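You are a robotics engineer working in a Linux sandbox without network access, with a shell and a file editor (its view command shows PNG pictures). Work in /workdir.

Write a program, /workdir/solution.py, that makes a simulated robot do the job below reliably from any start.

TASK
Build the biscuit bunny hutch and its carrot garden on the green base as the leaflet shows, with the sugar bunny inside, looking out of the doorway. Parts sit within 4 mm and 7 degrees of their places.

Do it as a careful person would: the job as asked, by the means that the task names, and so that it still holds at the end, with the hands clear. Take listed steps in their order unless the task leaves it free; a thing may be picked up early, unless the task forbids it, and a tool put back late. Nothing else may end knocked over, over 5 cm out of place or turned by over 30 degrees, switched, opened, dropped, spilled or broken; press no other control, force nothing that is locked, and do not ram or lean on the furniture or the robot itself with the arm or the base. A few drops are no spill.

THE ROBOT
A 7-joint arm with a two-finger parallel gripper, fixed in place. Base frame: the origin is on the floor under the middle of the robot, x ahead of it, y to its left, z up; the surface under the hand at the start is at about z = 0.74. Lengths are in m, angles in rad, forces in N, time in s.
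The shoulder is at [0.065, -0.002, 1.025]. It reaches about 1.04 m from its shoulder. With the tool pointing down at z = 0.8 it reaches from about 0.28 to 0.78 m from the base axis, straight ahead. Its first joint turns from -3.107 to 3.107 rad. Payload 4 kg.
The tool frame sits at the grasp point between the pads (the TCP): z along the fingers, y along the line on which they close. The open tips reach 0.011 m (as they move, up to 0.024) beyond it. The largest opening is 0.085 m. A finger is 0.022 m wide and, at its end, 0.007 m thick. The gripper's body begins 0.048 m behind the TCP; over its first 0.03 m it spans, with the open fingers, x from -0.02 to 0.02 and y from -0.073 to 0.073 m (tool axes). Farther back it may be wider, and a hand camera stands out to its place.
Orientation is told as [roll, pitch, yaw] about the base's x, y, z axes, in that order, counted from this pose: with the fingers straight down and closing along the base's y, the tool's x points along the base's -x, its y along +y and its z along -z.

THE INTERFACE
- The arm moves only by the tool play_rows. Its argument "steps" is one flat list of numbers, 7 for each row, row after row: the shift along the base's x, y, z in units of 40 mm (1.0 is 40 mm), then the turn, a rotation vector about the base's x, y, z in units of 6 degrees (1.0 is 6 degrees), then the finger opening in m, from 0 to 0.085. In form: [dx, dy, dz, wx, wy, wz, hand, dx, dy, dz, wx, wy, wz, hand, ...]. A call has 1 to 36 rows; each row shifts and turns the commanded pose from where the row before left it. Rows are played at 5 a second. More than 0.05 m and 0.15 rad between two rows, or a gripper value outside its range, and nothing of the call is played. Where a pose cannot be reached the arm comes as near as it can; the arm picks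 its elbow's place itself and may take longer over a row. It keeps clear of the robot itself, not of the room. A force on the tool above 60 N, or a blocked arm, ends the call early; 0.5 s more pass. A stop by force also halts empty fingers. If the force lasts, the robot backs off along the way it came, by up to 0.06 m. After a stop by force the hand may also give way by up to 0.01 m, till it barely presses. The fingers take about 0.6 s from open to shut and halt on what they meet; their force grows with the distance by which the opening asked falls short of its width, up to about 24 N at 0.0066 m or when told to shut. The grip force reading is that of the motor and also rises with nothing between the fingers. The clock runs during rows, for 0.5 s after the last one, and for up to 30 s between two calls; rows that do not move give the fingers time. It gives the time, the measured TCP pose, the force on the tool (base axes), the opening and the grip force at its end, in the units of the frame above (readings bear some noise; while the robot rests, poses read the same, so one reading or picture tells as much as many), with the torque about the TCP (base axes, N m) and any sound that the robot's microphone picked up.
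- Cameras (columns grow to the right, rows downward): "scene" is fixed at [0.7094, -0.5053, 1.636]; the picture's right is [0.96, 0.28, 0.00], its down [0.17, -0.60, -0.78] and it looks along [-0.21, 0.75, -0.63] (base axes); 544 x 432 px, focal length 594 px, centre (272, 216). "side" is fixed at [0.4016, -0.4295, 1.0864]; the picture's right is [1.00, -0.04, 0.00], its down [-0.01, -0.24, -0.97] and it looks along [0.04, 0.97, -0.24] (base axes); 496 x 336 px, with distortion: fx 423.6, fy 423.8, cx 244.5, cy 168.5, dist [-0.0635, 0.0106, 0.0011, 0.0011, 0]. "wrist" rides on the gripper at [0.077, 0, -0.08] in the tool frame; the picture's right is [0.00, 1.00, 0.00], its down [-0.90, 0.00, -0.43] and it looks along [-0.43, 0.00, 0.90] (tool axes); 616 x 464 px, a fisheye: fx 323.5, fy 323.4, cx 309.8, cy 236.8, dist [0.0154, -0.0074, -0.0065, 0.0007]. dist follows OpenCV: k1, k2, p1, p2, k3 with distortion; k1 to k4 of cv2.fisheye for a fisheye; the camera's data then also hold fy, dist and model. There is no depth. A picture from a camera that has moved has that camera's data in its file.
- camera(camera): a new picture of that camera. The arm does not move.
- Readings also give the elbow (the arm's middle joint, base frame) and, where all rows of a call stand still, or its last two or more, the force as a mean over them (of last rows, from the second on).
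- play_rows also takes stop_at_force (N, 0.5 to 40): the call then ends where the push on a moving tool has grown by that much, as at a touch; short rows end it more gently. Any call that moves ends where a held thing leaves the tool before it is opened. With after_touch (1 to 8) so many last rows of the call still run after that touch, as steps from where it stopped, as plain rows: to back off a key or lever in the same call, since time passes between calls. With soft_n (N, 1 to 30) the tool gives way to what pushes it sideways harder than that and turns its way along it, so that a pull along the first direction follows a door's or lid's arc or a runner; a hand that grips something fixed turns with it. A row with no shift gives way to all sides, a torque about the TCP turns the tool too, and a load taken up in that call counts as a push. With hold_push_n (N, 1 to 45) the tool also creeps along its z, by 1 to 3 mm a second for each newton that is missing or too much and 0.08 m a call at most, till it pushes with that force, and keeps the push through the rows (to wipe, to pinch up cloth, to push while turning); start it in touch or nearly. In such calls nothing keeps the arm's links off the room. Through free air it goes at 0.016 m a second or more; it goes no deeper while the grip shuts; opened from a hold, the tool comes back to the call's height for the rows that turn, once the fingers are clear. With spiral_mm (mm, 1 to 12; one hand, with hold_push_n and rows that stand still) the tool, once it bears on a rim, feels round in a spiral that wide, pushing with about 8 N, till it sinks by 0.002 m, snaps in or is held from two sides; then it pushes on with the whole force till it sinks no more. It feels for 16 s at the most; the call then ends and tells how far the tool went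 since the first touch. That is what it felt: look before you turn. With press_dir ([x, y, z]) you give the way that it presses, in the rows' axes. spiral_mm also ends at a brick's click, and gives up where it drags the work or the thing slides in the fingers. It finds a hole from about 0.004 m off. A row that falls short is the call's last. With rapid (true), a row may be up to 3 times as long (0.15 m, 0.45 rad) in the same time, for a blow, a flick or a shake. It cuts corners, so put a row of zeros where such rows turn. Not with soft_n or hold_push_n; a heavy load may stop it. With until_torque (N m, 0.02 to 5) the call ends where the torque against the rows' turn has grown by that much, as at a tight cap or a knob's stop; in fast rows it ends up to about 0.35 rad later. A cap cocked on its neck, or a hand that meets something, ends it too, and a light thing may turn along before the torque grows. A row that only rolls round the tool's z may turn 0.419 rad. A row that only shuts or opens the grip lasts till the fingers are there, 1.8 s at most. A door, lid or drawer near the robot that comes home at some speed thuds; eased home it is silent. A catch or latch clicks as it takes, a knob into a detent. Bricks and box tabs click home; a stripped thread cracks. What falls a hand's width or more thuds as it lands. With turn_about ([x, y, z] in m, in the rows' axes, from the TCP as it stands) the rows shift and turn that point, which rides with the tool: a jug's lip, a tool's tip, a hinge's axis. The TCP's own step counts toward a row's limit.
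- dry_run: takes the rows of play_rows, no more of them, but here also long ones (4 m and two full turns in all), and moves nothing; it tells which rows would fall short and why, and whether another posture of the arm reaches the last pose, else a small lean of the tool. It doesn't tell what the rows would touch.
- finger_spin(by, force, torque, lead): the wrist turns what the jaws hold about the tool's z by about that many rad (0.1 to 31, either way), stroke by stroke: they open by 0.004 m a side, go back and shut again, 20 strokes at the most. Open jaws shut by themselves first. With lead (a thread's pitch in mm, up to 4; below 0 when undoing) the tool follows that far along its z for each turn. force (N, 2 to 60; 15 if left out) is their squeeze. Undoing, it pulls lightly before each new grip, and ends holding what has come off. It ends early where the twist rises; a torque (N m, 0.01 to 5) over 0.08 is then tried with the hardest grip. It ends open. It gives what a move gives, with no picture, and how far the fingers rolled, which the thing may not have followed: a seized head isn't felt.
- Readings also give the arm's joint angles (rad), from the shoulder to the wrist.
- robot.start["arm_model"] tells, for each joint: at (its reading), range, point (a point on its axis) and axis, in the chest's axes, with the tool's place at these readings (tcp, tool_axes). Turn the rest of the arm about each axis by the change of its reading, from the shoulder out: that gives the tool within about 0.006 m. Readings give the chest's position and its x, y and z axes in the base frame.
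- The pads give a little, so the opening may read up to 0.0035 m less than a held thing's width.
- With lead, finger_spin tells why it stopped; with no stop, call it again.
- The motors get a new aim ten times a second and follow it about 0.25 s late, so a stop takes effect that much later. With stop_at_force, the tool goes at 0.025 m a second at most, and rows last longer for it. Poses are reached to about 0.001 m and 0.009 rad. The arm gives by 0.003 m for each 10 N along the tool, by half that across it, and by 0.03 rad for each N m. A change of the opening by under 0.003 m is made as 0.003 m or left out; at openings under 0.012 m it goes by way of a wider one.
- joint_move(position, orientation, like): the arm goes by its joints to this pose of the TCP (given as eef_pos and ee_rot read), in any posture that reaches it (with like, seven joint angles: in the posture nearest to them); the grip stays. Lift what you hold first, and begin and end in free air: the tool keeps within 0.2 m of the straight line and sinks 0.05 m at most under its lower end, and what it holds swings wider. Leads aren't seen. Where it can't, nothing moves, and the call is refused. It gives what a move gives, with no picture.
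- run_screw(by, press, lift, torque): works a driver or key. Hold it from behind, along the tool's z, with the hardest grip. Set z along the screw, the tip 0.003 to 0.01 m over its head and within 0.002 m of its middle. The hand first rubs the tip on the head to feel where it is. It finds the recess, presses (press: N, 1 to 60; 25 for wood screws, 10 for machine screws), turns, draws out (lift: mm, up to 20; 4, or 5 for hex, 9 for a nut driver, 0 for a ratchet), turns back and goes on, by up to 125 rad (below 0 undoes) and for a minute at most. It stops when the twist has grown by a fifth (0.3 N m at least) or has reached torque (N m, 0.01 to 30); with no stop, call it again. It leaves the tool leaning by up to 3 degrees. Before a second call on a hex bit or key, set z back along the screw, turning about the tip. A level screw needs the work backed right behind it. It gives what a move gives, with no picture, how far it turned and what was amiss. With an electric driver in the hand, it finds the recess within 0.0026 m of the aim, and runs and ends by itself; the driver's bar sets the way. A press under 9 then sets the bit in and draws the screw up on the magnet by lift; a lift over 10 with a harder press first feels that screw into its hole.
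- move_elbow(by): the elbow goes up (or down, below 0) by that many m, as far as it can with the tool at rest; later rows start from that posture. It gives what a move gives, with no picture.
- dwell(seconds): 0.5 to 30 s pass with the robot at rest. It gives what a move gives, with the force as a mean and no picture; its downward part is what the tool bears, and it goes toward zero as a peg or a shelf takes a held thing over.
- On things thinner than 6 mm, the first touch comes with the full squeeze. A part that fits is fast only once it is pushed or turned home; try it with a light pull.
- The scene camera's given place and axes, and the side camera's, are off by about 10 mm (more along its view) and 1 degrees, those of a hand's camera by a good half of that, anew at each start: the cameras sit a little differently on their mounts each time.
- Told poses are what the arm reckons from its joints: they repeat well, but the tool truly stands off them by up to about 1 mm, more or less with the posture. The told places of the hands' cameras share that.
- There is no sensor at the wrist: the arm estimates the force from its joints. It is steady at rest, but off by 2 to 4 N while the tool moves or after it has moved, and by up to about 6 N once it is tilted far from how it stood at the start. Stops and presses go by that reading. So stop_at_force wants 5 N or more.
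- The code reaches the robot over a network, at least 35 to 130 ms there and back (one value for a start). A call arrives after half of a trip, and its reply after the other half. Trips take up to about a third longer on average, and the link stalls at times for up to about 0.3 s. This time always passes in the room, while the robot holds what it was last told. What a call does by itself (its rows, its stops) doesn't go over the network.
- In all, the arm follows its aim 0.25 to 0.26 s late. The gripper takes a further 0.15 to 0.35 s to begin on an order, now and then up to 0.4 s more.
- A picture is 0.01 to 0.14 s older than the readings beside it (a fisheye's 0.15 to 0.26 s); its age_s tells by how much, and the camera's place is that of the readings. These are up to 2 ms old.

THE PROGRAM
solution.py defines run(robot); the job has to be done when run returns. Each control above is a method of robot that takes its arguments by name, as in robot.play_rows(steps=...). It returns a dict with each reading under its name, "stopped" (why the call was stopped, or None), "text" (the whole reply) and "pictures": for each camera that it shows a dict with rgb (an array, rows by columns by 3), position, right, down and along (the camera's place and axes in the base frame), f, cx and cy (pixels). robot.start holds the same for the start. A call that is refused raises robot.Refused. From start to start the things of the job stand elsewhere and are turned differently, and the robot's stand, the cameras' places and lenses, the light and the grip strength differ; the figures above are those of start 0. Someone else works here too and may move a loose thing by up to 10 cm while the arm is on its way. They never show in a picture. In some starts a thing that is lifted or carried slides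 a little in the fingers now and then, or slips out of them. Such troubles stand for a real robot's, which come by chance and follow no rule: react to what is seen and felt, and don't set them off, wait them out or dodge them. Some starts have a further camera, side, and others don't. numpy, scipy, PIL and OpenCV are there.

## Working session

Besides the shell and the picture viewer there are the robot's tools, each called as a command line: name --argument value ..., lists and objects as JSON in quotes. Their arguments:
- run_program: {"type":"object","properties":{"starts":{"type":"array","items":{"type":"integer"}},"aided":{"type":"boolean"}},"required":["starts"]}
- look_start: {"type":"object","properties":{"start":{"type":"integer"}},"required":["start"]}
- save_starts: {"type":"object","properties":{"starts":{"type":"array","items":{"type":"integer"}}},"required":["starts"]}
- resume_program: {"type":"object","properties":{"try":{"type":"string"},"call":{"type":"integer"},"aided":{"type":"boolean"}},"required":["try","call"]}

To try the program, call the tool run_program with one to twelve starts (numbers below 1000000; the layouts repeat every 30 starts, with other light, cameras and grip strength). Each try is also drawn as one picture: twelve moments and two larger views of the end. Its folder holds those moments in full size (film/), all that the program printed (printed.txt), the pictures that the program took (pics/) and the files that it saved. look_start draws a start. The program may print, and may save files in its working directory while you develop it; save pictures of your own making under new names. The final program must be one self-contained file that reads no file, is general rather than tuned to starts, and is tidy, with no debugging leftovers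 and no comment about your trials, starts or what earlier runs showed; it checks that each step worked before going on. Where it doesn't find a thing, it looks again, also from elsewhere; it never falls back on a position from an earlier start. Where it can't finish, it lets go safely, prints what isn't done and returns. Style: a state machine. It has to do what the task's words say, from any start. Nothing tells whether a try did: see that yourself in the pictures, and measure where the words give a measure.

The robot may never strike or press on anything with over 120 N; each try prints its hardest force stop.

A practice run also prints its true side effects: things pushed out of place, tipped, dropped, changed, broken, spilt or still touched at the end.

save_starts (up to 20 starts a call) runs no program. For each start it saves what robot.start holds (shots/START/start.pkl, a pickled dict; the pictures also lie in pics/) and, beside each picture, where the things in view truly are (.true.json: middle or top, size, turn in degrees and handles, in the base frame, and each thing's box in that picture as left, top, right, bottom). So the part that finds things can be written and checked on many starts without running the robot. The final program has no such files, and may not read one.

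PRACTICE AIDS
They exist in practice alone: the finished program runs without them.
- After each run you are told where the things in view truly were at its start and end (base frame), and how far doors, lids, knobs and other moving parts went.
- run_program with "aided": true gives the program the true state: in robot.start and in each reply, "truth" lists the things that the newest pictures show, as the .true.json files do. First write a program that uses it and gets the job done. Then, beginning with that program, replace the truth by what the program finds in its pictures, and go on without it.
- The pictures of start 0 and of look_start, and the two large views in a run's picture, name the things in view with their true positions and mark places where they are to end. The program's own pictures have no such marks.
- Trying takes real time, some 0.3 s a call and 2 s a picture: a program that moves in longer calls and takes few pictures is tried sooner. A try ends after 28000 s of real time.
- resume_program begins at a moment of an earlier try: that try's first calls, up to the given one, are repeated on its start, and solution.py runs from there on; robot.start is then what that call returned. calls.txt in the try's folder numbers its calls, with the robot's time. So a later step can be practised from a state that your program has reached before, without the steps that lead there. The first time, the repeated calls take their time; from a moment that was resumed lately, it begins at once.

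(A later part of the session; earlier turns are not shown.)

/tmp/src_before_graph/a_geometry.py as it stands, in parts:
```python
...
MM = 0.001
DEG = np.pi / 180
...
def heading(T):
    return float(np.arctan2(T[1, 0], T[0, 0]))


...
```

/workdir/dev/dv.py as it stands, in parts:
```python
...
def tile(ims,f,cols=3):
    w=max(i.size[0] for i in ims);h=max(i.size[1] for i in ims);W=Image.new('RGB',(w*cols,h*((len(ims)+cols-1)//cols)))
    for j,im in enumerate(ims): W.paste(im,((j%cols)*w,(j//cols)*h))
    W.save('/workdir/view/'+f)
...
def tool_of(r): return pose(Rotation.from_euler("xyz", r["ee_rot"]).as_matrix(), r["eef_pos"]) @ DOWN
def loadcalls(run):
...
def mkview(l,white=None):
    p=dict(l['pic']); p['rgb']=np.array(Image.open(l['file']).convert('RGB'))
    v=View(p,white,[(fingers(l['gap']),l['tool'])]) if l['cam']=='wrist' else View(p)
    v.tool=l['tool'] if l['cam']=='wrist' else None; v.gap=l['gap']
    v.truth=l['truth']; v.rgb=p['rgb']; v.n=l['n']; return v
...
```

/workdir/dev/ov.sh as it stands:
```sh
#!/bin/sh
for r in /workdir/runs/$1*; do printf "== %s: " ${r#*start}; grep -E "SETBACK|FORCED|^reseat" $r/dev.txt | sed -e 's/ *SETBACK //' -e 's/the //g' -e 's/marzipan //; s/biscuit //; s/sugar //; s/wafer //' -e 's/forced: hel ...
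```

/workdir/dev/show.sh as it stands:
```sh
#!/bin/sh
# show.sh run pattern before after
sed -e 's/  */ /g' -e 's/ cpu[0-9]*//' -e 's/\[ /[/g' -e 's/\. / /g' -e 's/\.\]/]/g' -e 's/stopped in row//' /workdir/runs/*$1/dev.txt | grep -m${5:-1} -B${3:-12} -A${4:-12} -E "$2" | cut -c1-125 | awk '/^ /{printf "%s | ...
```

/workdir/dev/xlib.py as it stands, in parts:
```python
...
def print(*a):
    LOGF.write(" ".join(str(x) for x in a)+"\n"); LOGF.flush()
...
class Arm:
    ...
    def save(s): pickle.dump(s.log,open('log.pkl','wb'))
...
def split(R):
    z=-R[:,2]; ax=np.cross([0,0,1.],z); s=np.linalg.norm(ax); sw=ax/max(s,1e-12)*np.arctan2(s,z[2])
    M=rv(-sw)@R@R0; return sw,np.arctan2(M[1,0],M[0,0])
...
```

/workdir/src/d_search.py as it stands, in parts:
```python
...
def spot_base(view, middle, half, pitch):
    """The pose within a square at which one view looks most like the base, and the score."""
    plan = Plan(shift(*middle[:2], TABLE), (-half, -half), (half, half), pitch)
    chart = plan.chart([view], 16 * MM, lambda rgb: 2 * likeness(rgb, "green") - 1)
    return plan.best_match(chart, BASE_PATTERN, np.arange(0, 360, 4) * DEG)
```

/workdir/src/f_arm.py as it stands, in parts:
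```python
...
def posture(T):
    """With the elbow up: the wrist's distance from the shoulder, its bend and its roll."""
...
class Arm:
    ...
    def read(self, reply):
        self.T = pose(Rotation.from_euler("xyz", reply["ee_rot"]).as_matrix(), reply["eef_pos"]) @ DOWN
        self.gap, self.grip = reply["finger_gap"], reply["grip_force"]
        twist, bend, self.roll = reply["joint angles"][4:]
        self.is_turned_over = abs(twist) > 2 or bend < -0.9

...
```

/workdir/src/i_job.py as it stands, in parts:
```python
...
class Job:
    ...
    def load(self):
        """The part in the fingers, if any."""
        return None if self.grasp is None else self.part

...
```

run_program --starts '[242,243,244,245,246,247,248,249,250,251,252,253]' --aided true

```text
start 242: the program ran to its end; ended at 116 s after 75 calls; force stops 0; side effects: none; picture: runs/022_start242/film.png
truly, at the start (base frame, m): garden base middle [0.47, 0.513, 0.748], turned -45.0 degrees; window gable middle [0.328, 0.689, 0.792], turned -53.0 degrees; doorway gable middle [0.288, 0.659, 0.792], turned -53.0 degrees; biscuit wall middle [0.248, 0.628, 0.774], turned -53.0 degrees; biscuit wall middle [0.209, 0.598, 0.774], turned -53.0 degrees; sugar fence middle [0.684, 0.375, 0.763], turned -48.0 degrees; sugar fence middle [0.655, 0.349, 0.763], turned -48.0 degrees; sugar fence middle [0.627, 0.324, 0.763], turned -48.0 degrees; marzipan carrot middle [0.474, 0.354, 0.768], turned 148.0 degrees; marzipan carrot middle [0.622, 0.237, 0.763], turned 48.0 degrees; marzipan carrot middle [0.479, 0.294, 0.763], turned 150.0 degrees; marzipan carrot middle [0.756, 0.34, 0.747], turned -150.0 degrees; biscuit roof middle [0.293, 0.477, 0.757], turned -45.0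 degrees; biscuit roof middle [0.354, 0.417, 0.757], turned -45.0 degrees; wafer roll middle [0.502, 0.201, 0.746], turned 93.0 degrees; sugar bunny middle [0.407, 0.296, 0.77], turned -33.0 degrees
truly, at the end (base frame, m): garden base middle [0.47, 0.513, 0.748], turned -45.0 degrees; window gable middle [0.328, 0.689, 0.792], turned -53.0 degrees; doorway gable middle [0.288, 0.659, 0.792], turned -53.0 degrees; biscuit wall middle [0.248, 0.628, 0.774], turned -53.0 degrees; biscuit wall middle [0.209, 0.598, 0.774], turned -53.0 degrees; sugar fence middle [0.684, 0.375, 0.763], turned -48.0 degrees; sugar fence middle [0.655, 0.349, 0.763], turned -48.0 degrees; sugar fence middle [0.627, 0.324, 0.763], turned -48.0 degrees; marzipan carrot middle [0.474, 0.354, 0.768], turned 148.0 degrees; marzipan carrot middle [0.622, 0.237, 0.763], turned 48.0 degrees; marzipan carrot middle [0.479, 0.294, 0.763], turned 150.0 degrees; marzipan carrot middle [0.756, 0.34, 0.747], turned -150.0 degrees; biscuit roof middle [0.293, 0.477, 0.757], turned -45.0 degrees; biscuit roof middle [0.354, 0.417, 0.757], turned -45.0 degrees; wafer roll middle [0.502, 0.201, 0.746], turned 93.0 degrees; sugar bunny middle [0.407, 0.296, 0.77], turned -33.0 degrees
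Giving up: the arm fell short.
Not in place: the bunny, the window gable, a side wall, a side wall, the doorway gable, a roof, a roof, the wafer roll, a carrot, a carrot, a carrot, a carrot, a fence, a fence, a fence

start 243: the program ran to its end; ended at 1433 s after 599 calls; force stops 0; side effects: none; picture: runs/022_start243/film.png
truly, at the start (base frame, m): garden base middle [0.4, 0.513, 0.748], turned -45.0 degrees; window gable middle [0.241, 0.659, 0.792], turned -49.0 degrees; doorway gable middle [0.204, 0.626, 0.792], turned -49.0 degrees; biscuit wall middle [0.166, 0.593, 0.774], turned -49.0 degrees; biscuit wall middle [0.128, 0.56, 0.774], turned -49.0 degrees; sugar fence middle [0.59, 0.378, 0.763], turned -45.0 degrees; sugar fence middle [0.564, 0.351, 0.763], turned -45.0 degrees; sugar fence middle [0.537, 0.325, 0.763], turned -45.0 degrees; marzipan carrot middle [0.662, 0.251, 0.763], turned -100.0 degrees; marzipan carrot middle [0.678, 0.34, 0.763], turned 159.0 degrees; marzipan carrot middle [0.302, 0.286, 0.763], turned -171.0 degrees; marzipan carrot middle [0.521, 0.42, 0.763], turned 129.0 degrees; biscuit roof middle [0.227, 0.473, 0.757], turned -45.0 degrees; biscuit roof middle [0.324, 0.401, 0.757], turned 76.0 degrees; wafer roll middle [0.381, 0.257, 0.749], turned 32.0 degrees; sugar bunny middle [0.451, 0.175, 0.765], turned -24.0 degrees
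truly, at the end (base frame, m): garden base middle [0.4, 0.513, 0.748], turned -45.0 degrees; window gable middle [0.384, 0.582, 0.792], turned -45.0 degrees; doorway gable middle [0.203, 0.626, 0.792], turned -49.0 degrees; biscuit wall middle [0.329, 0.583, 0.774], turned -135.0 degrees; biscuit wall middle [0.066, 0.552, 0.769], turned -41.0 degrees; sugar fence middle [0.59, 0.378, 0.763], turned -45.0 degrees; sugar fence middle [0.564, 0.351, 0.763], turned -45.0 degrees; sugar fence middle [0.537, 0.325, 0.763], turned -45.0 degrees; marzipan carrot middle [0.662, 0.251, 0.763], turned -100.0 degrees; marzipan carrot middle [0.678, 0.34, 0.763], turned 159.0 degrees; marzipan carrot middle [0.302, 0.286, 0.763], turned -171.0 degrees; marzipan carrot middle [0.521, 0.42, 0.763], turned 129.0 degrees; biscuit roof middle [0.227, 0.473, 0.757], turned -45.0 degrees; biscuit roof middle [0.324, 0.401, 0.757], turned 76.0 degrees; wafer roll middle [0.381, 0.257, 0.749], turned 32.0 degrees; sugar bunny middle [0.353, 0.55, 0.775], turned -49.0 degrees
Giving up: the biscuit wall cannot be taken.
Not in place: a side wall, the doorway gable, a roof, a roof, the wafer roll, a carrot, a carrot, a carrot, a carrot, a fence, a fence, a fence

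start 244: the program ran to its end; ended at 1570 s after 784 calls; force stops 0; side effects: none; picture: runs/022_start244/film.png
truly, at the start (base frame, m): garden base middle [0.506, 0.477, 0.748], turned -45.0 degrees; window gable middle [0.346, 0.654, 0.792], turned -54.0 degrees; doorway gable middle [0.306, 0.624, 0.792], turned -54.0 degrees; biscuit wall middle [0.266, 0.595, 0.774], turned -54.0 degrees; biscuit wall middle [0.226, 0.565, 0.774], turned -54.0 degrees; sugar fence middle [0.697, 0.343, 0.763], turned -45.0 degrees; sugar fence middle [0.67, 0.316, 0.763], turned -45.0 degrees; sugar fence middle [0.643, 0.289, 0.763], turned -45.0 degrees; marzipan carrot middle [0.799, 0.345, 0.763], turned -36.0 degrees; marzipan carrot middle [0.569, 0.314, 0.763], turned -5.0 degrees; marzipan carrot middle [0.42, 0.344, 0.768], turned -49.0 degrees; marzipan carrot middle [0.804, 0.243, 0.763], turned -87.0 degrees; biscuit roof middle [0.336, 0.455, 0.757], turned -47.0 degrees; biscuit roof middle [0.394, 0.393, 0.757], turned -47.0 degrees; wafer roll middle [0.36, 0.302, 0.746], turned -144.0 degrees; sugar bunny middle [0.482, 0.214, 0.765], turned 71.0 degrees
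truly, at the end (base frame, m): garden base middle [0.506, 0.477, 0.748], turned -45.0 degrees; window gable middle [0.49, 0.546, 0.792], turned 135.0 degrees; doorway gable middle [0.437, 0.493, 0.792], turned 135.0 degrees; biscuit wall middle [0.49, 0.491, 0.774], turned -135.0 degrees; biscuit wall middle [0.436, 0.547, 0.774], turned 44.0 degrees; sugar fence middle [0.514, 0.398, 0.763], turned 135.0 degrees; sugar fence middle [0.584, 0.397, 0.763], turned -135.0 degrees; sugar fence middle [0.585, 0.467, 0.763], turned 135.0 degrees; marzipan carrot middle [0.548, 0.406, 0.767], turned -34.0 degrees; marzipan carrot middle [0.547, 0.462, 0.767], turned 164.0 degrees; marzipan carrot middle [0.521, 0.435, 0.767], turned 74.0 degrees; marzipan carrot middle [0.576, 0.433, 0.767], turned -162.0 degrees; biscuit roof middle [0.486, 0.498, 0.835], turned -45.0 degrees; biscuit roof middle [0.442, 0.541, 0.835], turned 135.0 degrees; wafer roll middle [0.463, 0.519, 0.849], turned -45.0 degrees; sugar bunny middle [0.462, 0.517, 0.775], turned -42.0 degrees
The hutch and its garden are built.

start 245: the program ran to its end; ended at 1415 s after 730 calls; force stops 0; side effects: none; picture: runs/022_start245/film.png
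truly, at the start (base frame, m): garden base middle [0.377, 0.517, 0.748], turned -45.0 degrees; window gable middle [0.201, 0.696, 0.792], turned -47.0 degrees; doorway gable middle [0.165, 0.662, 0.792], turned -47.0 degrees; biscuit wall middle [0.128, 0.628, 0.774], turned -47.0 degrees; biscuit wall middle [0.091, 0.594, 0.774], turned -47.0 degrees; sugar fence middle [0.566, 0.378, 0.763], turned -40.0 degrees; sugar fence middle [0.542, 0.349, 0.763], turned -40.0 degrees; sugar fence middle [0.518, 0.319, 0.763], turned -40.0 degrees; marzipan carrot middle [0.533, 0.178, 0.763], turned 58.0 degrees; marzipan carrot middle [0.661, 0.326, 0.763], turned -60.0 degrees; marzipan carrot middle [0.7, 0.434, 0.763], turned 84.0 degrees; marzipan carrot middle [0.328, 0.257, 0.763], turned -7.0 degrees; biscuit roof middle [0.223, 0.477, 0.757], turned -45.0 degrees; biscuit roof middle [0.283, 0.417, 0.757], turned -45.0 degrees; wafer roll middle [0.33, 0.37, 0.751], turned -45.0 degrees; sugar bunny middle [0.395, 0.223, 0.765], turned 161.0 degrees
truly, at the end (base frame, m): garden base middle [0.377, 0.517, 0.748], turned -45.0 degrees; window gable middle [0.362, 0.585, 0.792], turned -45.0 degrees; doorway gable middle [0.309, 0.533, 0.792], turned -45.0 degrees; biscuit wall middle [0.307, 0.588, 0.774], turned -135.0 degrees; biscuit wall middle [0.362, 0.531, 0.774], turned 45.0 degrees; sugar fence middle [0.384, 0.438, 0.763], turned 135.0 degrees; sugar fence middle [0.456, 0.507, 0.763], turned 135.0 degrees; sugar fence middle [0.456, 0.437, 0.763], turned -135.0 degrees; marzipan carrot middle [0.39, 0.475, 0.767], turned -122.0 degrees; marzipan carrot middle [0.419, 0.446, 0.767], turned 69.0 degrees; marzipan carrot middle [0.447, 0.473,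 0.767], turned 174.0 degrees; marzipan carrot middle [0.418, 0.501, 0.767], turned 158.0 degrees; biscuit roof middle [0.356, 0.537, 0.835], turned 135.0 degrees; biscuit roof middle [0.314, 0.581, 0.835], turned -45.0 degrees; wafer roll middle [0.335, 0.559, 0.849], turned -45.0 degrees; sugar bunny middle [0.33, 0.557, 0.775], turned -46.0 degrees
The hutch and its garden are built.

start 246: the program ran to its end; ended at 1278 s after 546 calls; force stops 0; side effects: none; picture: runs/022_start246/film.png
truly, at the start (base frame, m): garden base middle [0.475, 0.499, 0.748], turned -40.0 degrees; window gable middle [0.33, 0.696, 0.792], turned -52.0 degrees; doorway gable middle [0.291, 0.665, 0.792], turned -52.0 degrees; biscuit wall middle [0.251, 0.635, 0.774], turned -52.0 degrees; biscuit wall middle [0.211, 0.604, 0.774], turned -52.0 degrees; sugar fence middle [0.661, 0.378, 0.763], turned -45.0 degrees; sugar fence middle [0.634, 0.351, 0.763], turned -45.0 degrees; sugar fence middle [0.607, 0.325, 0.763], turned -45.0 degrees; marzipan carrot middle [0.472, 0.226, 0.763], turned -180.0 degrees; marzipan carrot middle [0.674, 0.303, 0.763], turned -90.0 degrees; marzipan carrot middle [0.436, 0.354, 0.768], turned -118.0 degrees; marzipan carrot middle [0.635, 0.223, 0.763], turned -153.0 degrees; biscuit roof middle [0.293, 0.477, 0.757], turned -45.0 degrees; biscuit roof middle [0.331, 0.39, 0.757], turned -68.0 degrees; wafer roll middle [0.383, 0.289, 0.749], turned 18.0 degrees; sugar bunny middle [0.183, 0.512, 0.765], turned 28.0 degrees
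truly, at the end (base frame, m): garden base middle [0.475, 0.499, 0.748], turned -40.0 degrees; window gable middle [0.452, 0.566, 0.792], turned 140.0 degrees; doorway gable middle [0.291, 0.665, 0.792], turned -52.0 degrees; biscuit wall middle [0.4, 0.563, 0.774], turned 50.0 degrees; biscuit wall middle [0.186, 0.556, 0.769], turned 64.0 degrees; sugar fence middle [0.661, 0.378, 0.763], turned -45.0 degrees; sugar fence middle [0.634, 0.351, 0.763], turned -45.0 degrees; sugar fence middle [0.607, 0.325, 0.763], turned -45.0 degrees; marzipan carrot middle [0.472, 0.226, 0.763], turned -180.0 degrees; marzipan carrot middle [0.674, 0.303, 0.763], turned -90.0 degrees; marzipan carrot middle [0.436, 0.354, 0.768], turned -118.0 degrees; marzipan carrot middle [0.635, 0.223, 0.763], turned -153.0 degrees; biscuit roof middle [0.293, 0.477, 0.757], turned -45.0 degrees; biscuit roof middle [0.331, 0.39, 0.757], turned -68.0 degrees; wafer roll middle [0.383, 0.289, 0.749], turned 18.0 degrees; sugar bunny middle [0.427, 0.534, 0.775], turned -41.0 degrees
Giving up: there is no biscuit wall to be had.
Not in place: a side wall, the doorway gable, a roof, a roof, the wafer roll, a carrot, a carrot, a carrot, a carrot, a fence, a fence, a fence

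start 247: the program ran to its end; ended at 2136 s after 988 calls; force stops 0; side effects: none; picture: runs/022_start247/film.png
truly, at the start (base frame, m): garden base middle [0.416, 0.494, 0.748], turned -46.0 degrees; window gable middle [0.251, 0.668, 0.792], turned -52.0 degrees; doorway gable middle [0.212, 0.637, 0.792], turned -52.0 degrees; biscuit wall middle [0.172, 0.606, 0.774], turned -52.0 degrees; biscuit wall middle [0.133, 0.575, 0.774], turned -52.0 degrees; sugar fence middle [0.623, 0.316, 0.763], turned -46.0 degrees; sugar fence middle [0.595, 0.29, 0.763], turned -46.0 degrees; sugar fence middle [0.568, 0.264, 0.763], turned -46.0 degrees; marzipan carrot middle [0.648, 0.197, 0.763], turned 17.0 degrees; marzipan carrot middle [0.692, 0.202, 0.763], turned -115.0 degrees; marzipan carrot middle [0.619, 0.164, 0.763], turned 73.0 degrees; marzipan carrot middle [0.512, 0.297, 0.763], turned 176.0 degrees; biscuit roof middle [0.249, 0.433, 0.757], turned -44.0 degrees; biscuit roof middle [0.31, 0.374, 0.757], turned -44.0 degrees; wafer roll middle [0.355, 0.311, 0.751], turned -43.0 degrees; sugar bunny middle [0.472, 0.266, 0.758], turned -107.0 degrees
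truly, at the end (base frame, m): garden base middle [0.416, 0.493, 0.748], turned -46.0 degrees; window gable middle [0.401, 0.563, 0.792], turned 134.0 degrees; doorway gable middle [0.347, 0.511, 0.792], turned 134.0 degrees; biscuit wall middle [0.401, 0.508, 0.774], turned -137.0 degrees; biscuit wall middle [0.347, 0.565, 0.774], turned -137.0 degrees; sugar fence middle [0.422, 0.415, 0.768], turned -46.0 degrees; sugar fence middle [0.495, 0.482, 0.763], turned 134.0 degrees; sugar fence middle [0.493, 0.412, 0.763], turned -136.0 degrees; marzipan carrot middle [0.457, 0.422, 0.768], turned -151.0 degrees; marzipan carrot middle [0.485, 0.448, 0.767], turned -116.0 degrees; marzipan carrot middle [0.43, 0.451, 0.767], turned -137.0 degrees; marzipan carrot middle [0.456, 0.477, 0.767], turned -34.0 degrees; biscuit roof middle [0.353, 0.559, 0.835], turned -46.0 degrees; biscuit roof middle [0.396, 0.516, 0.835], turned -46.0 degrees; wafer roll middle [0.374, 0.537, 0.849], turned -46.0 degrees; sugar bunny middle [0.369, 0.533, 0.775], turned -43.0 degrees
Giving up: stopped in row 17: the held thing left the tool; the commanded pose is now the measured one.
Not in place: a fence

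start 248: the program ran to its end; ended at 2004 s after 996 calls; force stops 0; side effects: none; picture: runs/022_start248/film.png
truly, at the start (base frame, m): garden base middle [0.545, 0.23, 0.748], turned -90.0 degrees; window gable middle [0.569, 0.474, 0.792], turned -86.0 degrees; doorway gable middle [0.519, 0.471, 0.792], turned -86.0 degrees; biscuit wall middle [0.469, 0.468, 0.774], turned -86.0 degrees; biscuit wall middle [0.419, 0.465, 0.774], turned -86.0 degrees; sugar fence middle [0.585, 0.0, 0.763], turned -90.0 degrees; sugar fence middle [0.547, 0.0, 0.763], turned -90.0 degrees; sugar fence middle [0.509, 0.0, 0.763], turned -90.0 degrees; marzipan carrot middle [0.388, 0.16, 0.768], turned -117.0 degrees; marzipan carrot middle [0.499, -0.107, 0.763], turned 164.0 degrees; marzipan carrot middle [0.484, 0.081, 0.763], turned 171.0 degrees; marzipan carrot middle [0.355, 0.005, 0.763], turned -16.0 degrees; biscuit roof middle [0.395, 0.337, 0.757], turned -62.0 degrees; biscuit roof middle [0.382, 0.243, 0.757], turned -89.0 degrees; wafer roll middle [0.363, 0.461, 0.746], turned -177.0 degrees; sugar bunny middle [0.699, -0.072, 0.765], turned -76.0 degrees
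truly, at the end (base frame, m): garden base middle [0.545, 0.23, 0.748], turned -90.0 degrees; window gable middle [0.582, 0.29, 0.792], turned -90.0 degrees; doorway gable middle [0.508, 0.289, 0.792], turned -90.0 degrees; biscuit wall middle [0.545, 0.251, 0.774], turned 0.0 degrees; biscuit wall middle [0.545, 0.329, 0.774], turned -180.0 degrees; sugar fence middle [0.495, 0.169, 0.763], turned 90.0 degrees; sugar fence middle [0.544, 0.118, 0.763], turned -180.0 degrees; sugar fence middle [0.596, 0.168, 0.763], turned 90.0 degrees; marzipan carrot middle [0.526, 0.19, 0.767], turned 63.0 degrees; marzipan carrot middle [0.564, 0.15, 0.767], turned -150.0 degrees; marzipan carrot middle [0.563, 0.191, 0.767], turned 161.0 degrees; marzipan carrot middle [0.526, 0.15, 0.767], turned -45.0 degrees; biscuit roof middle [0.544, 0.32, 0.835], turned -90.0 degrees; biscuit roof middle [0.544, 0.259, 0.835], turned -90.0 degrees; wafer roll middle [0.545, 0.289, 0.849], turned 90.0 degrees; sugar bunny middle [0.54, 0.29, 0.775], turned -89.0 degrees
The hutch and its garden are built.

start 249: the program ran to its end; ended at 1807 s after 772 calls; force stops 0; side effects: none; picture: runs/022_start249/film.png
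truly, at the start (base frame, m): garden base middle [0.434, 0.554, 0.748], turned -45.0 degrees; window gable middle [0.278, 0.728, 0.792], turned -55.0 degrees; doorway gable middle [0.238, 0.699, 0.792], turned -55.0 degrees; biscuit wall middle [0.197, 0.67, 0.774], turned -55.0 degrees; biscuit wall middle [0.156, 0.641, 0.774], turned -55.0 degrees; sugar fence middle [0.615, 0.406, 0.763], turned -50.0 degrees; sugar fence middle [0.586, 0.381, 0.763], turned -50.0 degrees; sugar fence middle [0.557, 0.357, 0.763], turned -50.0 degrees; marzipan carrot middle [0.432, 0.443, 0.755], turned -46.0 degrees; marzipan carrot middle [0.46, 0.231, 0.763], turned 9.0 degrees; marzipan carrot middle [0.606, 0.266, 0.763], turned 123.0 degrees; marzipan carrot middle [0.734, 0.493, 0.763], turned 122.0 degrees; biscuit roof middle [0.257, 0.54, 0.757], turned -54.0 degrees; biscuit roof middle [0.297, 0.424, 0.757], turned 102.0 degrees; wafer roll middle [0.395, 0.285, 0.746], turned 77.0 degrees; sugar bunny middle [0.436, 0.383, 0.77], turned -24.0 degrees
truly, at the end (base frame, m): garden base middle [0.434, 0.554, 0.748], turned -45.0 degrees; window gable middle [0.419, 0.622, 0.792], turned -45.0 degrees; doorway gable middle [0.238, 0.699, 0.792], turned -55.0 degrees; biscuit wall middle [0.558, 0.148, 0.743], turned -135.0 degrees; biscuit wall middle [0.365, 0.624, 0.774], turned 45.0 degrees; sugar fence middle [0.615, 0.406, 0.763], turned -50.0 degrees; sugar fence middle [0.586, 0.381, 0.763], turned -50.0 degrees; sugar fence middle [0.557, 0.357, 0.763], turned -50.0 degrees; marzipan carrot middle [0.432, 0.443, 0.755], turned -46.0 degrees; marzipan carrot middle [0.46, 0.231, 0.763], turned 9.0 degrees; marzipan carrot middle [0.606, 0.266, 0.763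], turned 123.0 degrees; marzipan carrot middle [0.734, 0.493, 0.763], turned 122.0 degrees; biscuit roof middle [0.249, 0.534, 0.757], turned -53.0 degrees; biscuit roof middle [0.297, 0.424, 0.757], turned 102.0 degrees; wafer roll middle [0.395, 0.285, 0.746], turned 77.0 degrees; sugar bunny middle [0.388, 0.592, 0.775], turned -44.0 degrees
Giving up: the biscuit wall is not yet in its place.
Not in place: a side wall, the doorway gable, a roof, a roof, the wafer roll, a carrot, a carrot, a carrot, a carrot, a fence, a fence, a fence

start 250: the program ran to its end; ended at 1070 s after 584 calls; force stops 0; side effects: none; picture: runs/022_start250/film.png
truly, at the start (base frame, m): garden base middle [0.446, 0.463, 0.748], turned -48.0 degrees; window gable middle [0.269, 0.666, 0.792], turned -32.0 degrees; doorway gable middle [0.243, 0.624, 0.792], turned -32.0 degrees; biscuit wall middle [0.216, 0.581, 0.774], turned -32.0 degrees; biscuit wall middle [0.19, 0.539, 0.774], turned -32.0 degrees; sugar fence middle [0.627, 0.327, 0.763], turned -47.0 degrees; sugar fence middle [0.599, 0.301, 0.763], turned -47.0 degrees; sugar fence middle [0.572, 0.275, 0.763], turned -47.0 degrees; marzipan carrot middle [0.412, 0.285, 0.768], turned 37.0 degrees; marzipan carrot middle [0.523, 0.103, 0.763], turned -131.0 degrees; marzipan carrot middle [0.297, 0.286, 0.763], turned 64.0 degrees; marzipan carrot middle [0.43, 0.226, 0.763], turned 161.0 degrees; biscuit roof middle [0.258, 0.442, 0.757], turned -45.0 degrees; biscuit roof middle [0.318, 0.382, 0.757], turned -45.0 degrees; wafer roll middle [0.366, 0.334, 0.751], turned -45.0 degrees; sugar bunny middle [0.406, 0.189, 0.765], turned -113.0 degrees
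truly, at the end (base frame, m): garden base middle [0.445, 0.463, 0.748], turned -48.0 degrees; window gable middle [0.433, 0.533, 0.792], turned -48.0 degrees; doorway gable middle [0.379, 0.484, 0.792], turned -48.0 degrees; biscuit wall middle [0.431, 0.478, 0.774], turned -138.0 degrees; biscuit wall middle [0.378, 0.537, 0.774], turned -138.0 degrees; sugar fence middle [0.523, 0.451, 0.763], turned 132.0 degrees; sugar fence middle [0.449, 0.384, 0.763], turned 132.0 degrees; sugar fence middle [0.519, 0.379, 0.763], turned -138.0 degrees; marzipan carrot middle [0.513, 0.416, 0.767], turned 36.0 degrees; marzipan carrot middle [0.458, 0.42, 0.767], turned 48.0 degrees; marzipan carrot middle [0.484, 0.391, 0.767], turned 108.0 degrees; marzipan carrot middle [0.485, 0.446, 0.767], turned -34.0 degrees; biscuit roof middle [0.425, 0.484, 0.835], turned -48.0 degrees; biscuit roof middle [0.383, 0.529, 0.835], turned -48.0 degrees; wafer roll middle [0.404, 0.506, 0.849], turned -48.0 degrees; sugar bunny middle [0.401, 0.505, 0.775], turned -47.0 degrees
The hutch and its garden are built.

start 251: the program ran to its end; ended at 891 s after 482 calls; force stops 0; side effects: none; picture: runs/022_start251/film.png
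truly, at the start (base frame, m): garden base middle [0.347, 0.56, 0.748], turned -48.0 degrees; window gable middle [0.168, 0.688, 0.792], turned -69.0 degrees; doorway gable middle [0.121, 0.67, 0.792], turned -69.0 degrees; biscuit wall middle [0.075, 0.652, 0.774], turned -69.0 degrees; biscuit wall middle [0.028, 0.634, 0.774], turned -69.0 degrees; sugar fence middle [0.549, 0.423, 0.763], turned -45.0 degrees; sugar fence middle [0.522, 0.396, 0.763], turned -45.0 degrees; sugar fence middle [0.495, 0.369, 0.763], turned -45.0 degrees; marzipan carrot middle [0.349, 0.308, 0.763], turned -138.0 degrees; marzipan carrot middle [0.421, 0.219, 0.763], turned -62.0 degrees; marzipan carrot middle [0.606, 0.35, 0.763], turned 120.0 degrees; marzipan carrot middle [0.388, 0.292, 0.763], turned 153.0 degrees; biscuit roof middle [0.161, 0.511, 0.757], turned 121.0 degrees; biscuit roof middle [0.247, 0.453, 0.757], turned -45.0 degrees; wafer roll middle [0.295, 0.405, 0.751], turned -45.0 degrees; sugar bunny middle [0.529, 0.227, 0.765], turned -129.0 degrees
truly, at the end (base frame, m): garden base middle [0.347, 0.56, 0.748], turned -48.0 degrees; window gable middle [0.335, 0.629, 0.792], turned -48.0 degrees; doorway gable middle [0.279, 0.579, 0.792], turned -48.0 degrees; biscuit wall middle [0.334, 0.575, 0.774], turned -138.0 degrees; biscuit wall middle [0.28, 0.634, 0.774], turned -139.0 degrees; sugar fence middle [0.42, 0.476, 0.763], turned -138.0 degrees; sugar fence middle [0.426, 0.547, 0.763], turned 132.0 degrees; sugar fence middle [0.35, 0.481, 0.763], turned 132.0 degrees; marzipan carrot middle [0.415, 0.512, 0.767], turned -138.0 degrees; marzipan carrot middle [0.359, 0.517, 0.767], turned 118.0 degrees; marzipan carrot middle [0.387, 0.487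, 0.767], turned 163.0 degrees; marzipan carrot middle [0.387, 0.543, 0.767], turned -43.0 degrees; biscuit roof middle [0.287, 0.627, 0.835], turned -48.0 degrees; biscuit roof middle [0.327, 0.581, 0.835], turned -48.0 degrees; wafer roll middle [0.307, 0.604, 0.849], turned -48.0 degrees; sugar bunny middle [0.303, 0.601, 0.775], turned -49.0 degrees
The hutch and its garden are built.

start 252: the program ran to its end; ended at 1691 s after 725 calls; force stops 0; side effects: ib bottle tipped; ib bottle was pushed out of place; picture: runs/022_start252/film.png
truly, at the start (base frame, m): garden base middle [0.454, 0.528, 0.748], turned -45.0 degrees; window gable middle [0.299, 0.684, 0.792], turned -45.0 degrees; doorway gable middle [0.263, 0.649, 0.792], turned -45.0 degrees; biscuit wall middle [0.227, 0.614, 0.774], turned -45.0 degrees; biscuit wall middle [0.192, 0.579, 0.774], turned -45.0 degrees; sugar fence middle [0.661, 0.378, 0.763], turned -45.0 degrees; sugar fence middle [0.634, 0.351, 0.763], turned -45.0 degrees; sugar fence middle [0.607, 0.325, 0.763], turned -45.0 degrees; marzipan carrot middle [0.519, 0.373, 0.763], turned -81.0 degrees; marzipan carrot middle [0.552, 0.187, 0.763], turned 32.0 degrees; marzipan carrot middle [0.749, 0.395, 0.763], turned -79.0 degrees; marzipan carrot middle [0.715, 0.252, 0.763], turned -59.0 degrees; biscuit roof middle [0.284, 0.463, 0.757], turned -41.0 degrees; biscuit roof middle [0.348, 0.407, 0.757], turned -41.0 degrees; wafer roll middle [0.395, 0.329, 0.751], turned -30.0 degrees; sugar bunny middle [0.476, 0.336, 0.77], turned 65.0 degrees
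truly, at the end (base frame, m): garden base middle [0.454, 0.528, 0.748], turned -45.0 degrees; window gable middle [0.438, 0.597, 0.792], turned -45.0 degrees; doorway gable middle [0.263, 0.649, 0.792], turned -45.0 degrees; biscuit wall middle [0.608, 0.09, 0.743], turned -135.0 degrees; biscuit wall middle [0.384, 0.599, 0.774], turned -135.0 degrees; sugar fence middle [0.661, 0.378, 0.763], turned -45.0 degrees; sugar fence middle [0.634, 0.351, 0.763], turned -45.0 degrees; sugar fence middle [0.607, 0.325, 0.763], turned -45.0 degrees; marzipan carrot middle [0.519, 0.373, 0.763], turned -81.0 degrees; marzipan carrot middle [0.552, 0.187, 0.763], turned 32.0 degrees; marzipan carrot middle [0.749, 0.395, 0.763], turned -79.0 degrees; marzipan carrot middle [0.715, 0.252, 0.763], turned -59.0 degrees; biscuit roof middle [0.284, 0.463, 0.757], turned -41.0 degrees; biscuit roof middle [0.348, 0.407, 0.757], turned -41.0 degrees; wafer roll middle [0.395, 0.329, 0.751], turned -30.0 degrees; sugar bunny middle [0.409, 0.567, 0.775], turned -43.0 degrees
Giving up: the biscuit wall has moved.
Not in place: a side wall, the doorway gable, a roof, a roof, the wafer roll, a carrot, a carrot, a carrot, a carrot, a fence, a fence, a fence

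start 253: the program ran to its end; ended at 856 s after 460 calls; force stops 0; side effects: none; picture: runs/022_start253/film.png
truly, at the start (base frame, m): garden base middle [0.4, 0.513, 0.748], turned -45.0 degrees; window gable middle [0.248, 0.714, 0.792], turned -42.0 degrees; doorway gable middle [0.215, 0.676, 0.792], turned -42.0 degrees; biscuit wall middle [0.182, 0.639, 0.774], turned -42.0 degrees; biscuit wall middle [0.148, 0.602, 0.774], turned -42.0 degrees; sugar fence middle [0.59, 0.378, 0.763], turned -45.0 degrees; sugar fence middle [0.564, 0.351, 0.763], turned -45.0 degrees; sugar fence middle [0.537, 0.325, 0.763], turned -45.0 degrees; marzipan carrot middle [0.475, 0.359, 0.763], turned -40.0 degrees; marzipan carrot middle [0.534, 0.178, 0.763], turned -20.0 degrees; marzipan carrot middle [0.415, 0.218, 0.763], turned 109.0 degrees; marzipan carrot middle [0.696, 0.331, 0.763], turned -96.0 degrees; biscuit roof middle [0.144, 0.481, 0.755], turned 53.0 degrees; biscuit roof middle [0.283, 0.417, 0.757], turned -45.0 degrees; wafer roll middle [0.235, 0.516, 0.751], turned -102.0 degrees; sugar bunny middle [0.385, 0.252, 0.765], turned 168.0 degrees
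truly, at the end (base frame, m): garden base middle [0.4, 0.513, 0.748], turned -45.0 degrees; window gable middle [0.384, 0.58, 0.792], turned -45.0 degrees; doorway gable middle [0.331, 0.529, 0.792], turned -45.0 degrees; biscuit wall middle [0.386, 0.527, 0.774], turned -135.0 degrees; biscuit wall middle [0.329, 0.582, 0.774], turned -135.0 degrees; sugar fence middle [0.478, 0.505, 0.763], turned 135.0 degrees; sugar fence middle [0.408, 0.435, 0.763], turned 135.0 degrees; sugar fence middle [0.478, 0.433, 0.763], turned -135.0 degrees; marzipan carrot middle [0.442, 0.497, 0.767], turned 110.0 degrees; marzipan carrot middle [0.47, 0.47, 0.767], turned -21.0 degrees; marzipan carrot middle [0.414, 0.471, 0.767], turned -72.0 degrees; marzipan carrot middle [0.444, 0.443, 0.767], turned -49.0 degrees; biscuit roof middle [0.336, 0.577, 0.835], turned 134.0 degrees; biscuit roof middle [0.378, 0.533, 0.835], turned 134.0 degrees; wafer roll middle [0.358, 0.555, 0.849], turned 134.0 degrees; sugar bunny middle [0.355, 0.551, 0.775], turned -44.0 degrees
The hutch and its garden are built.
```

```bash
cd /workdir && dev/ov.sh 022 380; dev/show.sh 022_start242 "SETBACK" 8 8 1 | cut -c1-400
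```

```text
== 242:  arm fell short x7; base is not to be seen; arm fell short x7; base is not to be seen; arm fell short x8;
== 243:  FORCED wall 2; part is out of reach; wall stuck; no wall; wall stuck; no wall; wall stuck; no wall; wall stuck; no wall; wall stuck; no wall; wall stuck; no wall; wall stuck; no wall; wall stuck; no wall; wall stuck;
== 244:  SLIP; FORCED wall 3; SLIP; FORCED roof 10; SLIP; FORCED carrot 7;
== 245:  FORCED wall 1; wall staged; FORCED wall 5; not all parts are to be seen; reseat; FORCED roof 18; FORCED carrot 9;
== 246:  SLIP; wall stuck; no wall; wall stuck; no wall; wall stuck; no wall; wall stuck; no wall; wall stuck; no wall; wall stuck; no wall; wall stuck; no wall; wall stuck; no wall; wall stuck; no wall;
== 247:  fingers have no room; bunny staged; FORCED roof 3; roof has moved; FORCED carrot 3; part is out of reach x2; carrot stuck; no carrot; carrot stuck; no carrot; carrot stuck; no carrot; part is out of reach; carrot staged x2; FORCED fence 13; fence staged; SLIP;
== 248:  bunny is not where it was; FORCED bunny 11; bunny is off its place; SLIP; FORCED wall 14; not all parts are to be seen; wall staged x2; FORCED wall 2; wall staged x2; FORCED carrot 24; SLIP; carrot staged;
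== 249:  bunny is off its place; FORCED bunny 3; bunny staged; FORCED wall 30; not all parts are to be seen x2; no wall x12; wall staged;
== 250:  arm fell short x7; base is not to be seen; FORCED roof 9; FORCED fence 20;
== 251:  FORCED fence 7;
== 252:  FORCED bunny 14; bunny staged; fingers met something x4; bunny staged; FORCED wall 14; wall staged; wall has moved x10;
== 253: 
find_base [0] t0: SETBACK the arm fell short |
recover [2] t3:
find_base [3] t4: SETBACK the arm fell short |
recover [7] t9:
find_base [8] t10: SETBACK the arm fell short |
recover [10] t11:
find_base [11] t12:
```

```bash
cd /workdir && python - <<'E'
exec(open('/workdir/dev/dv.py').read())
for run in ('022_start242','022_start250'):
    L,P=loadcalls(run); print(L['start']['eef_pos'],L['start']['joint angles'])
    for n,kw,r in L['calls'][:5]:
        if n=='play_rows':
            S=np.reshape(kw['steps'],(-1,7)); print(len(S),S[:,:3].sum(0)*.04,S[:,3:6].sum(0)*6,r['eef_pos'],r['ee_rot'],r['joint angles'],r['stopped'])
    v=mkview(P[0]); s,B=spot_base(v,np.array([.4,.1]),.75,5*MM); print(s,B[:3,3],heading(B)/DEG,v.white)
    Image.open(P[0]['file']).save('view/s%s.png'%run[-3:])
tile([Image.open('view/s%s.png'%r) for r in ('242','250')],'a.png',2)
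E
```

```text
[0.4599, 0.0, 1.0852] [2.225, -0.747, 1.379, 1.52, 0.744, 1.738, 2.381]
22 [-0.06  0.5  -0.11] [  0.17   0.39 -44.  ] [0.426, 0.2877, 1.0849] [0.002, 0.0, -0.442] [3.063, -0.756, 1.599, 1.304, 0.77, 1.744, 1.414] None
9 [0.   0.   0.04] [0. 0. 0.] [0.4276, 0.2864, 1.0944] [0.008, 0.007, -0.45] [3.058, -0.724, 1.63, 1.278, 0.733, 1.74, 1.443] None
11 [-0.13  0.01  0.07] [-0.49 -0.53 71.62] [0.2923, 0.3017, 1.1602] [0.0, -0.009, 0.805] [3.054, -0.438, 1.599, 1.351, 0.45, 1.751, 2.583] None
0.4785888 [0.46 0.53 0.74] -44.00000000000002 [1.07 1.02 0.92]
[0.4578, 0.0447, 1.0234] [2.309, -0.709, 1.539, 1.681, 0.712, 1.506, 2.309]
16 [-0.09  0.4  -0.05] [  0.26   0.56 -48.11] [0.402, 0.3015, 1.0237] [0.007, 0.004, -0.55] [3.061, -0.812, 1.593, 1.503, 0.812, 1.593, 1.166] None
9 [0.   0.   0.04] [0. 0. 0.] [0.4024, 0.2995, 1.0593] [0.007, 0.003, -0.548] [3.065, -0.742, 1.621, 1.417, 0.742, 1.642, 1.243] None
12 [-0.11  0.    0.1 ] [-0.47 -0.23 77.23] [0.292, 0.3024, 1.1598] [0.005, -0.002, 0.801] [3.061, -0.422, 1.637, 1.346, 0.426, 1.744, 2.604] None
0.545102 [0.43 0.47 0.74] -48.000000000000036 [1.11 1.03 0.86]
```

View /workdir/view/a.png

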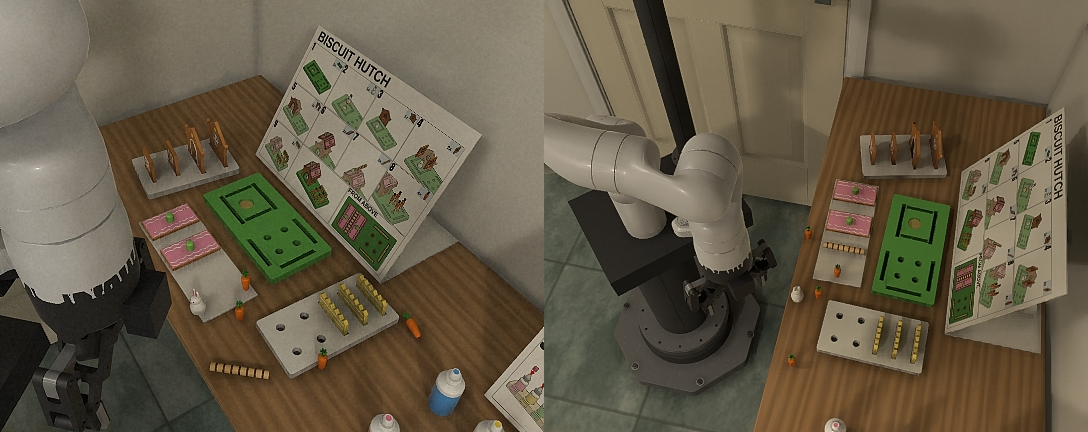

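```bash
cd /workdir && python - <<'E'
exec(open('/workdir/dev/dv.py').read())
seen={}
for f in glob.glob('runs/*/calls.pkl'):
    try: s=pickle.load(open(f,'rb'))['start']
    except Exception: continue
    seen[int(f.split('start')[1].split('/')[0])]=s
for f in glob.glob('shots/*/start.pkl'): seen[int(f.split('/')[1])]=pickle.load(open(f,'rb'))
odd=0
for n,s in sorted(seen.items()):
    q=np.array(s['joint angles']); T=tool_of(s)
    if abs(q[2])>.1 or abs(q[4])>.1 or q[1]<-.3: print(n,n%30,np.array(s['eef_pos']),np.array(s['ee_rot']),q,round(posture(T)[2],2)); odd+=1
print(len(seen),odd); P=np.array([s['eef_pos'] for s in seen.values()]); print(P.min(0),P.max(0)); Q=np.array([s['joint angles'] for s in seen.values()]); print(Q.min(0),Q.max(0))
print([ (j['range']) for j in seen[0]['arm_model']['joints']] if isinstance(seen[0]['arm_model'],dict) and 'joints' in seen[0]['arm_model'] else str(seen[0]['arm_model'])[:600])
print(np.array([s['chest position'] for s in seen.values()]).std(0))
E
```

```text
2 2 [0.37 0.27 1.02] [ 0.  0. -0.] [ 0.53  0.29 -0.22  1.62  0.07  1.24  2.37] 2.44
3 3 [0.4  0.26 1.06] [0. 0. 0.] [ 0.45  0.3  -0.29  1.46  0.09  1.4   2.4 ] 2.48
4 4 [0.48 0.23 1.  ] [0. 0. 0.] [ 0.15  0.49 -0.56  1.45  0.27  1.28  2.41] 2.64
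5 5 [0.46 0.28 1.01] [ 0.  0. -0.] [ 0.45  0.48 -0.25  1.35  0.12  1.32  2.44] 2.53
8 8 [ 0.45 -0.11  1.09] [0. 0. 0.] [-0.04  0.21  0.31  1.49 -0.07  1.45 -2.79] -2.87
9 9 [-0.04  0.46  1.  ] [0. 0. 0.] [ 1.64  0.43 -0.22  1.46  0.1   1.26  1.27] 1.35
10 10 [0.35 0.27 1.05] [0. 0. 0.] [ 0.63  0.23 -0.14  1.57  0.03  1.34  2.37] 2.4
14 14 [0.51 0.19 1.  ] [ 0. -0.  0.] [ 0.01  0.55 -0.67  1.4   0.35  1.31  2.45] 2.73
15 15 [0.44 0.13 1.01] [ 0.  0. -0.] [-0.24  0.35 -0.76  1.66  0.26  1.23  2.56] 2.82
16 16 [0.39 0.2  1.08] [0. 0. 0.] [ 0.03  0.24 -0.64  1.53  0.14  1.42  2.47] 2.61
18 18 [0.4  0.32 1.  ] [ 0.  0. -0.] [ 0.65  0.42 -0.14  1.48  0.06  1.25  2.34] 2.39
19 19 [0.32 0.33 1.05] [ 0. -0.  0.] [ 0.83  0.27 -0.1   1.54  0.03  1.33  2.21] 2.23
23 23 [0.36 0.37 1.04] [ 0. -0.  0.] [ 0.99  0.41  0.14  1.37 -0.06  1.36  2.3 ] 2.24
24 24 [0.47 0.12 1.  ] [ 0.  0. -0.] [-0.3   0.46 -0.87  1.61  0.37  1.24  2.51] 2.86
27 27 [-0.02  0.46  1.05] [ 0.  0. -0.] [ 1.65  0.39 -0.13  1.38  0.05  1.38  1.36] 1.4
30 0 [0.52 0.05 1.  ] [ 0. -0. -0.] [-0.45  0.57 -0.94  1.46  0.47  1.34  2.62] 3.03
37 7 [0.42 0.17 1.05] [-0.  0.  0.] [-0.15  0.33 -0.81  1.55  0.24  1.36  2.45] 2.7
67 7 [0.41 0.17 1.08] [0. 0. 0.] [-0.15  0.27 -0.79  1.51  0.19  1.44  2.5 ] 2.69
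100 10 [0.46 0.05 1.03] [0. 0. 0.] [-0.65  0.45 -1.12  1.61  0.41  1.34  2.62] 3.03
102 12 [0.43 0.28 1.02] [0. 0. 0.] [ 0.42  0.43 -0.33  1.44  0.14  1.3   2.38] 2.51
105 15 [0.45 0.1  1.09] [ 0.  0. -0.] [-0.48  0.38 -1.07  1.46  0.33  1.5   2.57] 2.89
109 19 [0.37 0.27 1.07] [ 0. -0.  0.] [ 0.6   0.26 -0.15  1.49  0.04  1.4   2.38] 2.42
121 1 [0.46 0.28 1.05] [0. 0. 0.] [ 0.43  0.47 -0.29  1.26  0.13  1.43  2.43] 2.53
128 8 [0.42 0.13 1.  ] [0. 0. 0.] [-0.3   0.34 -0.87  1.72  0.28  1.2   2.5 ] 2.79
136 16 [0.55 0.05 0.98] [0. 0. 0.] [-0.47  0.71 -1.07  1.42  0.63  1.38  2.53] 3.04
138 18 [-0.08  0.45  1.03] [0. 0. 0.] [ 1.63  0.43 -0.36  1.37  0.15  1.36  1.15] 1.28
139 19 [0.46 0.21 1.06] [-0.  0.  0.] [ 0.16  0.41 -0.5   1.37  0.19  1.42  2.49] 2.65
214 4 [0.45 0.1  1.09] [ 0.  0. -0.] [-0.54  0.46 -1.25  1.45  0.43  1.54  2.45] 2.88
216 6 [0.39 0.25 1.08] [ 0. -0.  0.] [ 0.39  0.26 -0.34  1.46  0.09  1.43  2.41] 2.49
220 10 [0.41 0.21 1.08] [ 0.  0. -0.] [ 0.11  0.28 -0.59  1.46  0.16  1.45  2.44] 2.59
221 11 [0.4  0.15 1.07] [ 0. -0. -0.] [-0.32  0.28 -0.96  1.57  0.23  1.41  2.48] 2.72
230 20 [0.46 0.05 1.04] [0. 0. 0.] [-0.63  0.43 -1.12  1.58  0.39  1.38  2.62] 3.01
233 23 [0.52 0.16 1.  ] [ 0.  0. -0.] [-0.07  0.55 -0.69  1.38  0.35  1.33  2.51] 2.8
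234 24 [0.44 0.2  1.08] [ 0. -0. -0.] [ 0.1   0.33 -0.54  1.4   0.17  1.46  2.51] 2.66
236 26 [0.54 0.09 0.98] [0. 0. 0.] [-0.37  0.65 -0.96  1.44  0.54  1.33  2.52] 2.97
240 0 [0.33 0.36 1.07] [0. 0. 0.] [ 1.    0.33  0.12  1.37 -0.04  1.44  2.26] 2.22
241 1 [-0.11  0.43  1.06] [0. 0. 0.] [ 1.55  0.45 -0.63  1.33  0.26  1.44  0.98] 1.2
242 2 [0.46 0.   1.09] [0. 0. 0.] [ 2.23 -0.75  1.38  1.52  0.74  1.74  2.38] 3.14
244 4 [0.4  0.18 1.04] [0. 0. 0.] [-0.01  0.25 -0.62  1.66  0.15  1.28  2.5 ] 2.66
247 7 [0.44 0.28 0.99] [ 0. -0.  0.] [ 0.49  0.45 -0.23  1.48  0.1   1.22  2.41] 2.5
250 10 [0.46 0.04 1.02] [ 0. -0.  0.] [ 2.31 -0.71  1.54  1.68  0.71  1.51  2.31] 3.03
96 41
[-0.11 -0.11  0.98] [0.55 0.48 1.09]
[-0.65 -0.75 -1.25  1.26 -0.07  1.13 -2.79] [2.31 0.71 1.54 1.72 0.74 1.74 2.62]
{'at': [1.26048, 0.30421, 0.00559, 1.39749, -0.00209, 1.4399, 1.88688], 'range': [[-3.05433, 3.05433], [-2.19911, 2.19911], [-3.05433, 3.05433], [0.03491, 2.53073], [-3.05433, 3.05433], [-2.04204, 2.04204], [-3.05433, 3.05433]], 'point': [[0.06, 0.0, -0.1284], [0.0651, -0.0016, 0.0], [0.0904, 0.0564, 0.2007], [0.1036, 0.1184, 0.4014], [0.1618, 0.3168, 0.3742], [0.1942, 0.4167, 0.3604], [0.194, 0.4168, 0.1929]], 'axis': [[0.0, 0.0, 1.0], [-0.9522, 0.3053, 0.0], [-0.0915, -0.2853, -0.9541], [-0.9506, 0.3105, -0.0017], [-0.308, -0.9424, 0.1305], [-0.9505, 0.3107, 0.0003], [0.0003, -0.0002, 1.0]],
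[0. 0. 0.]
```

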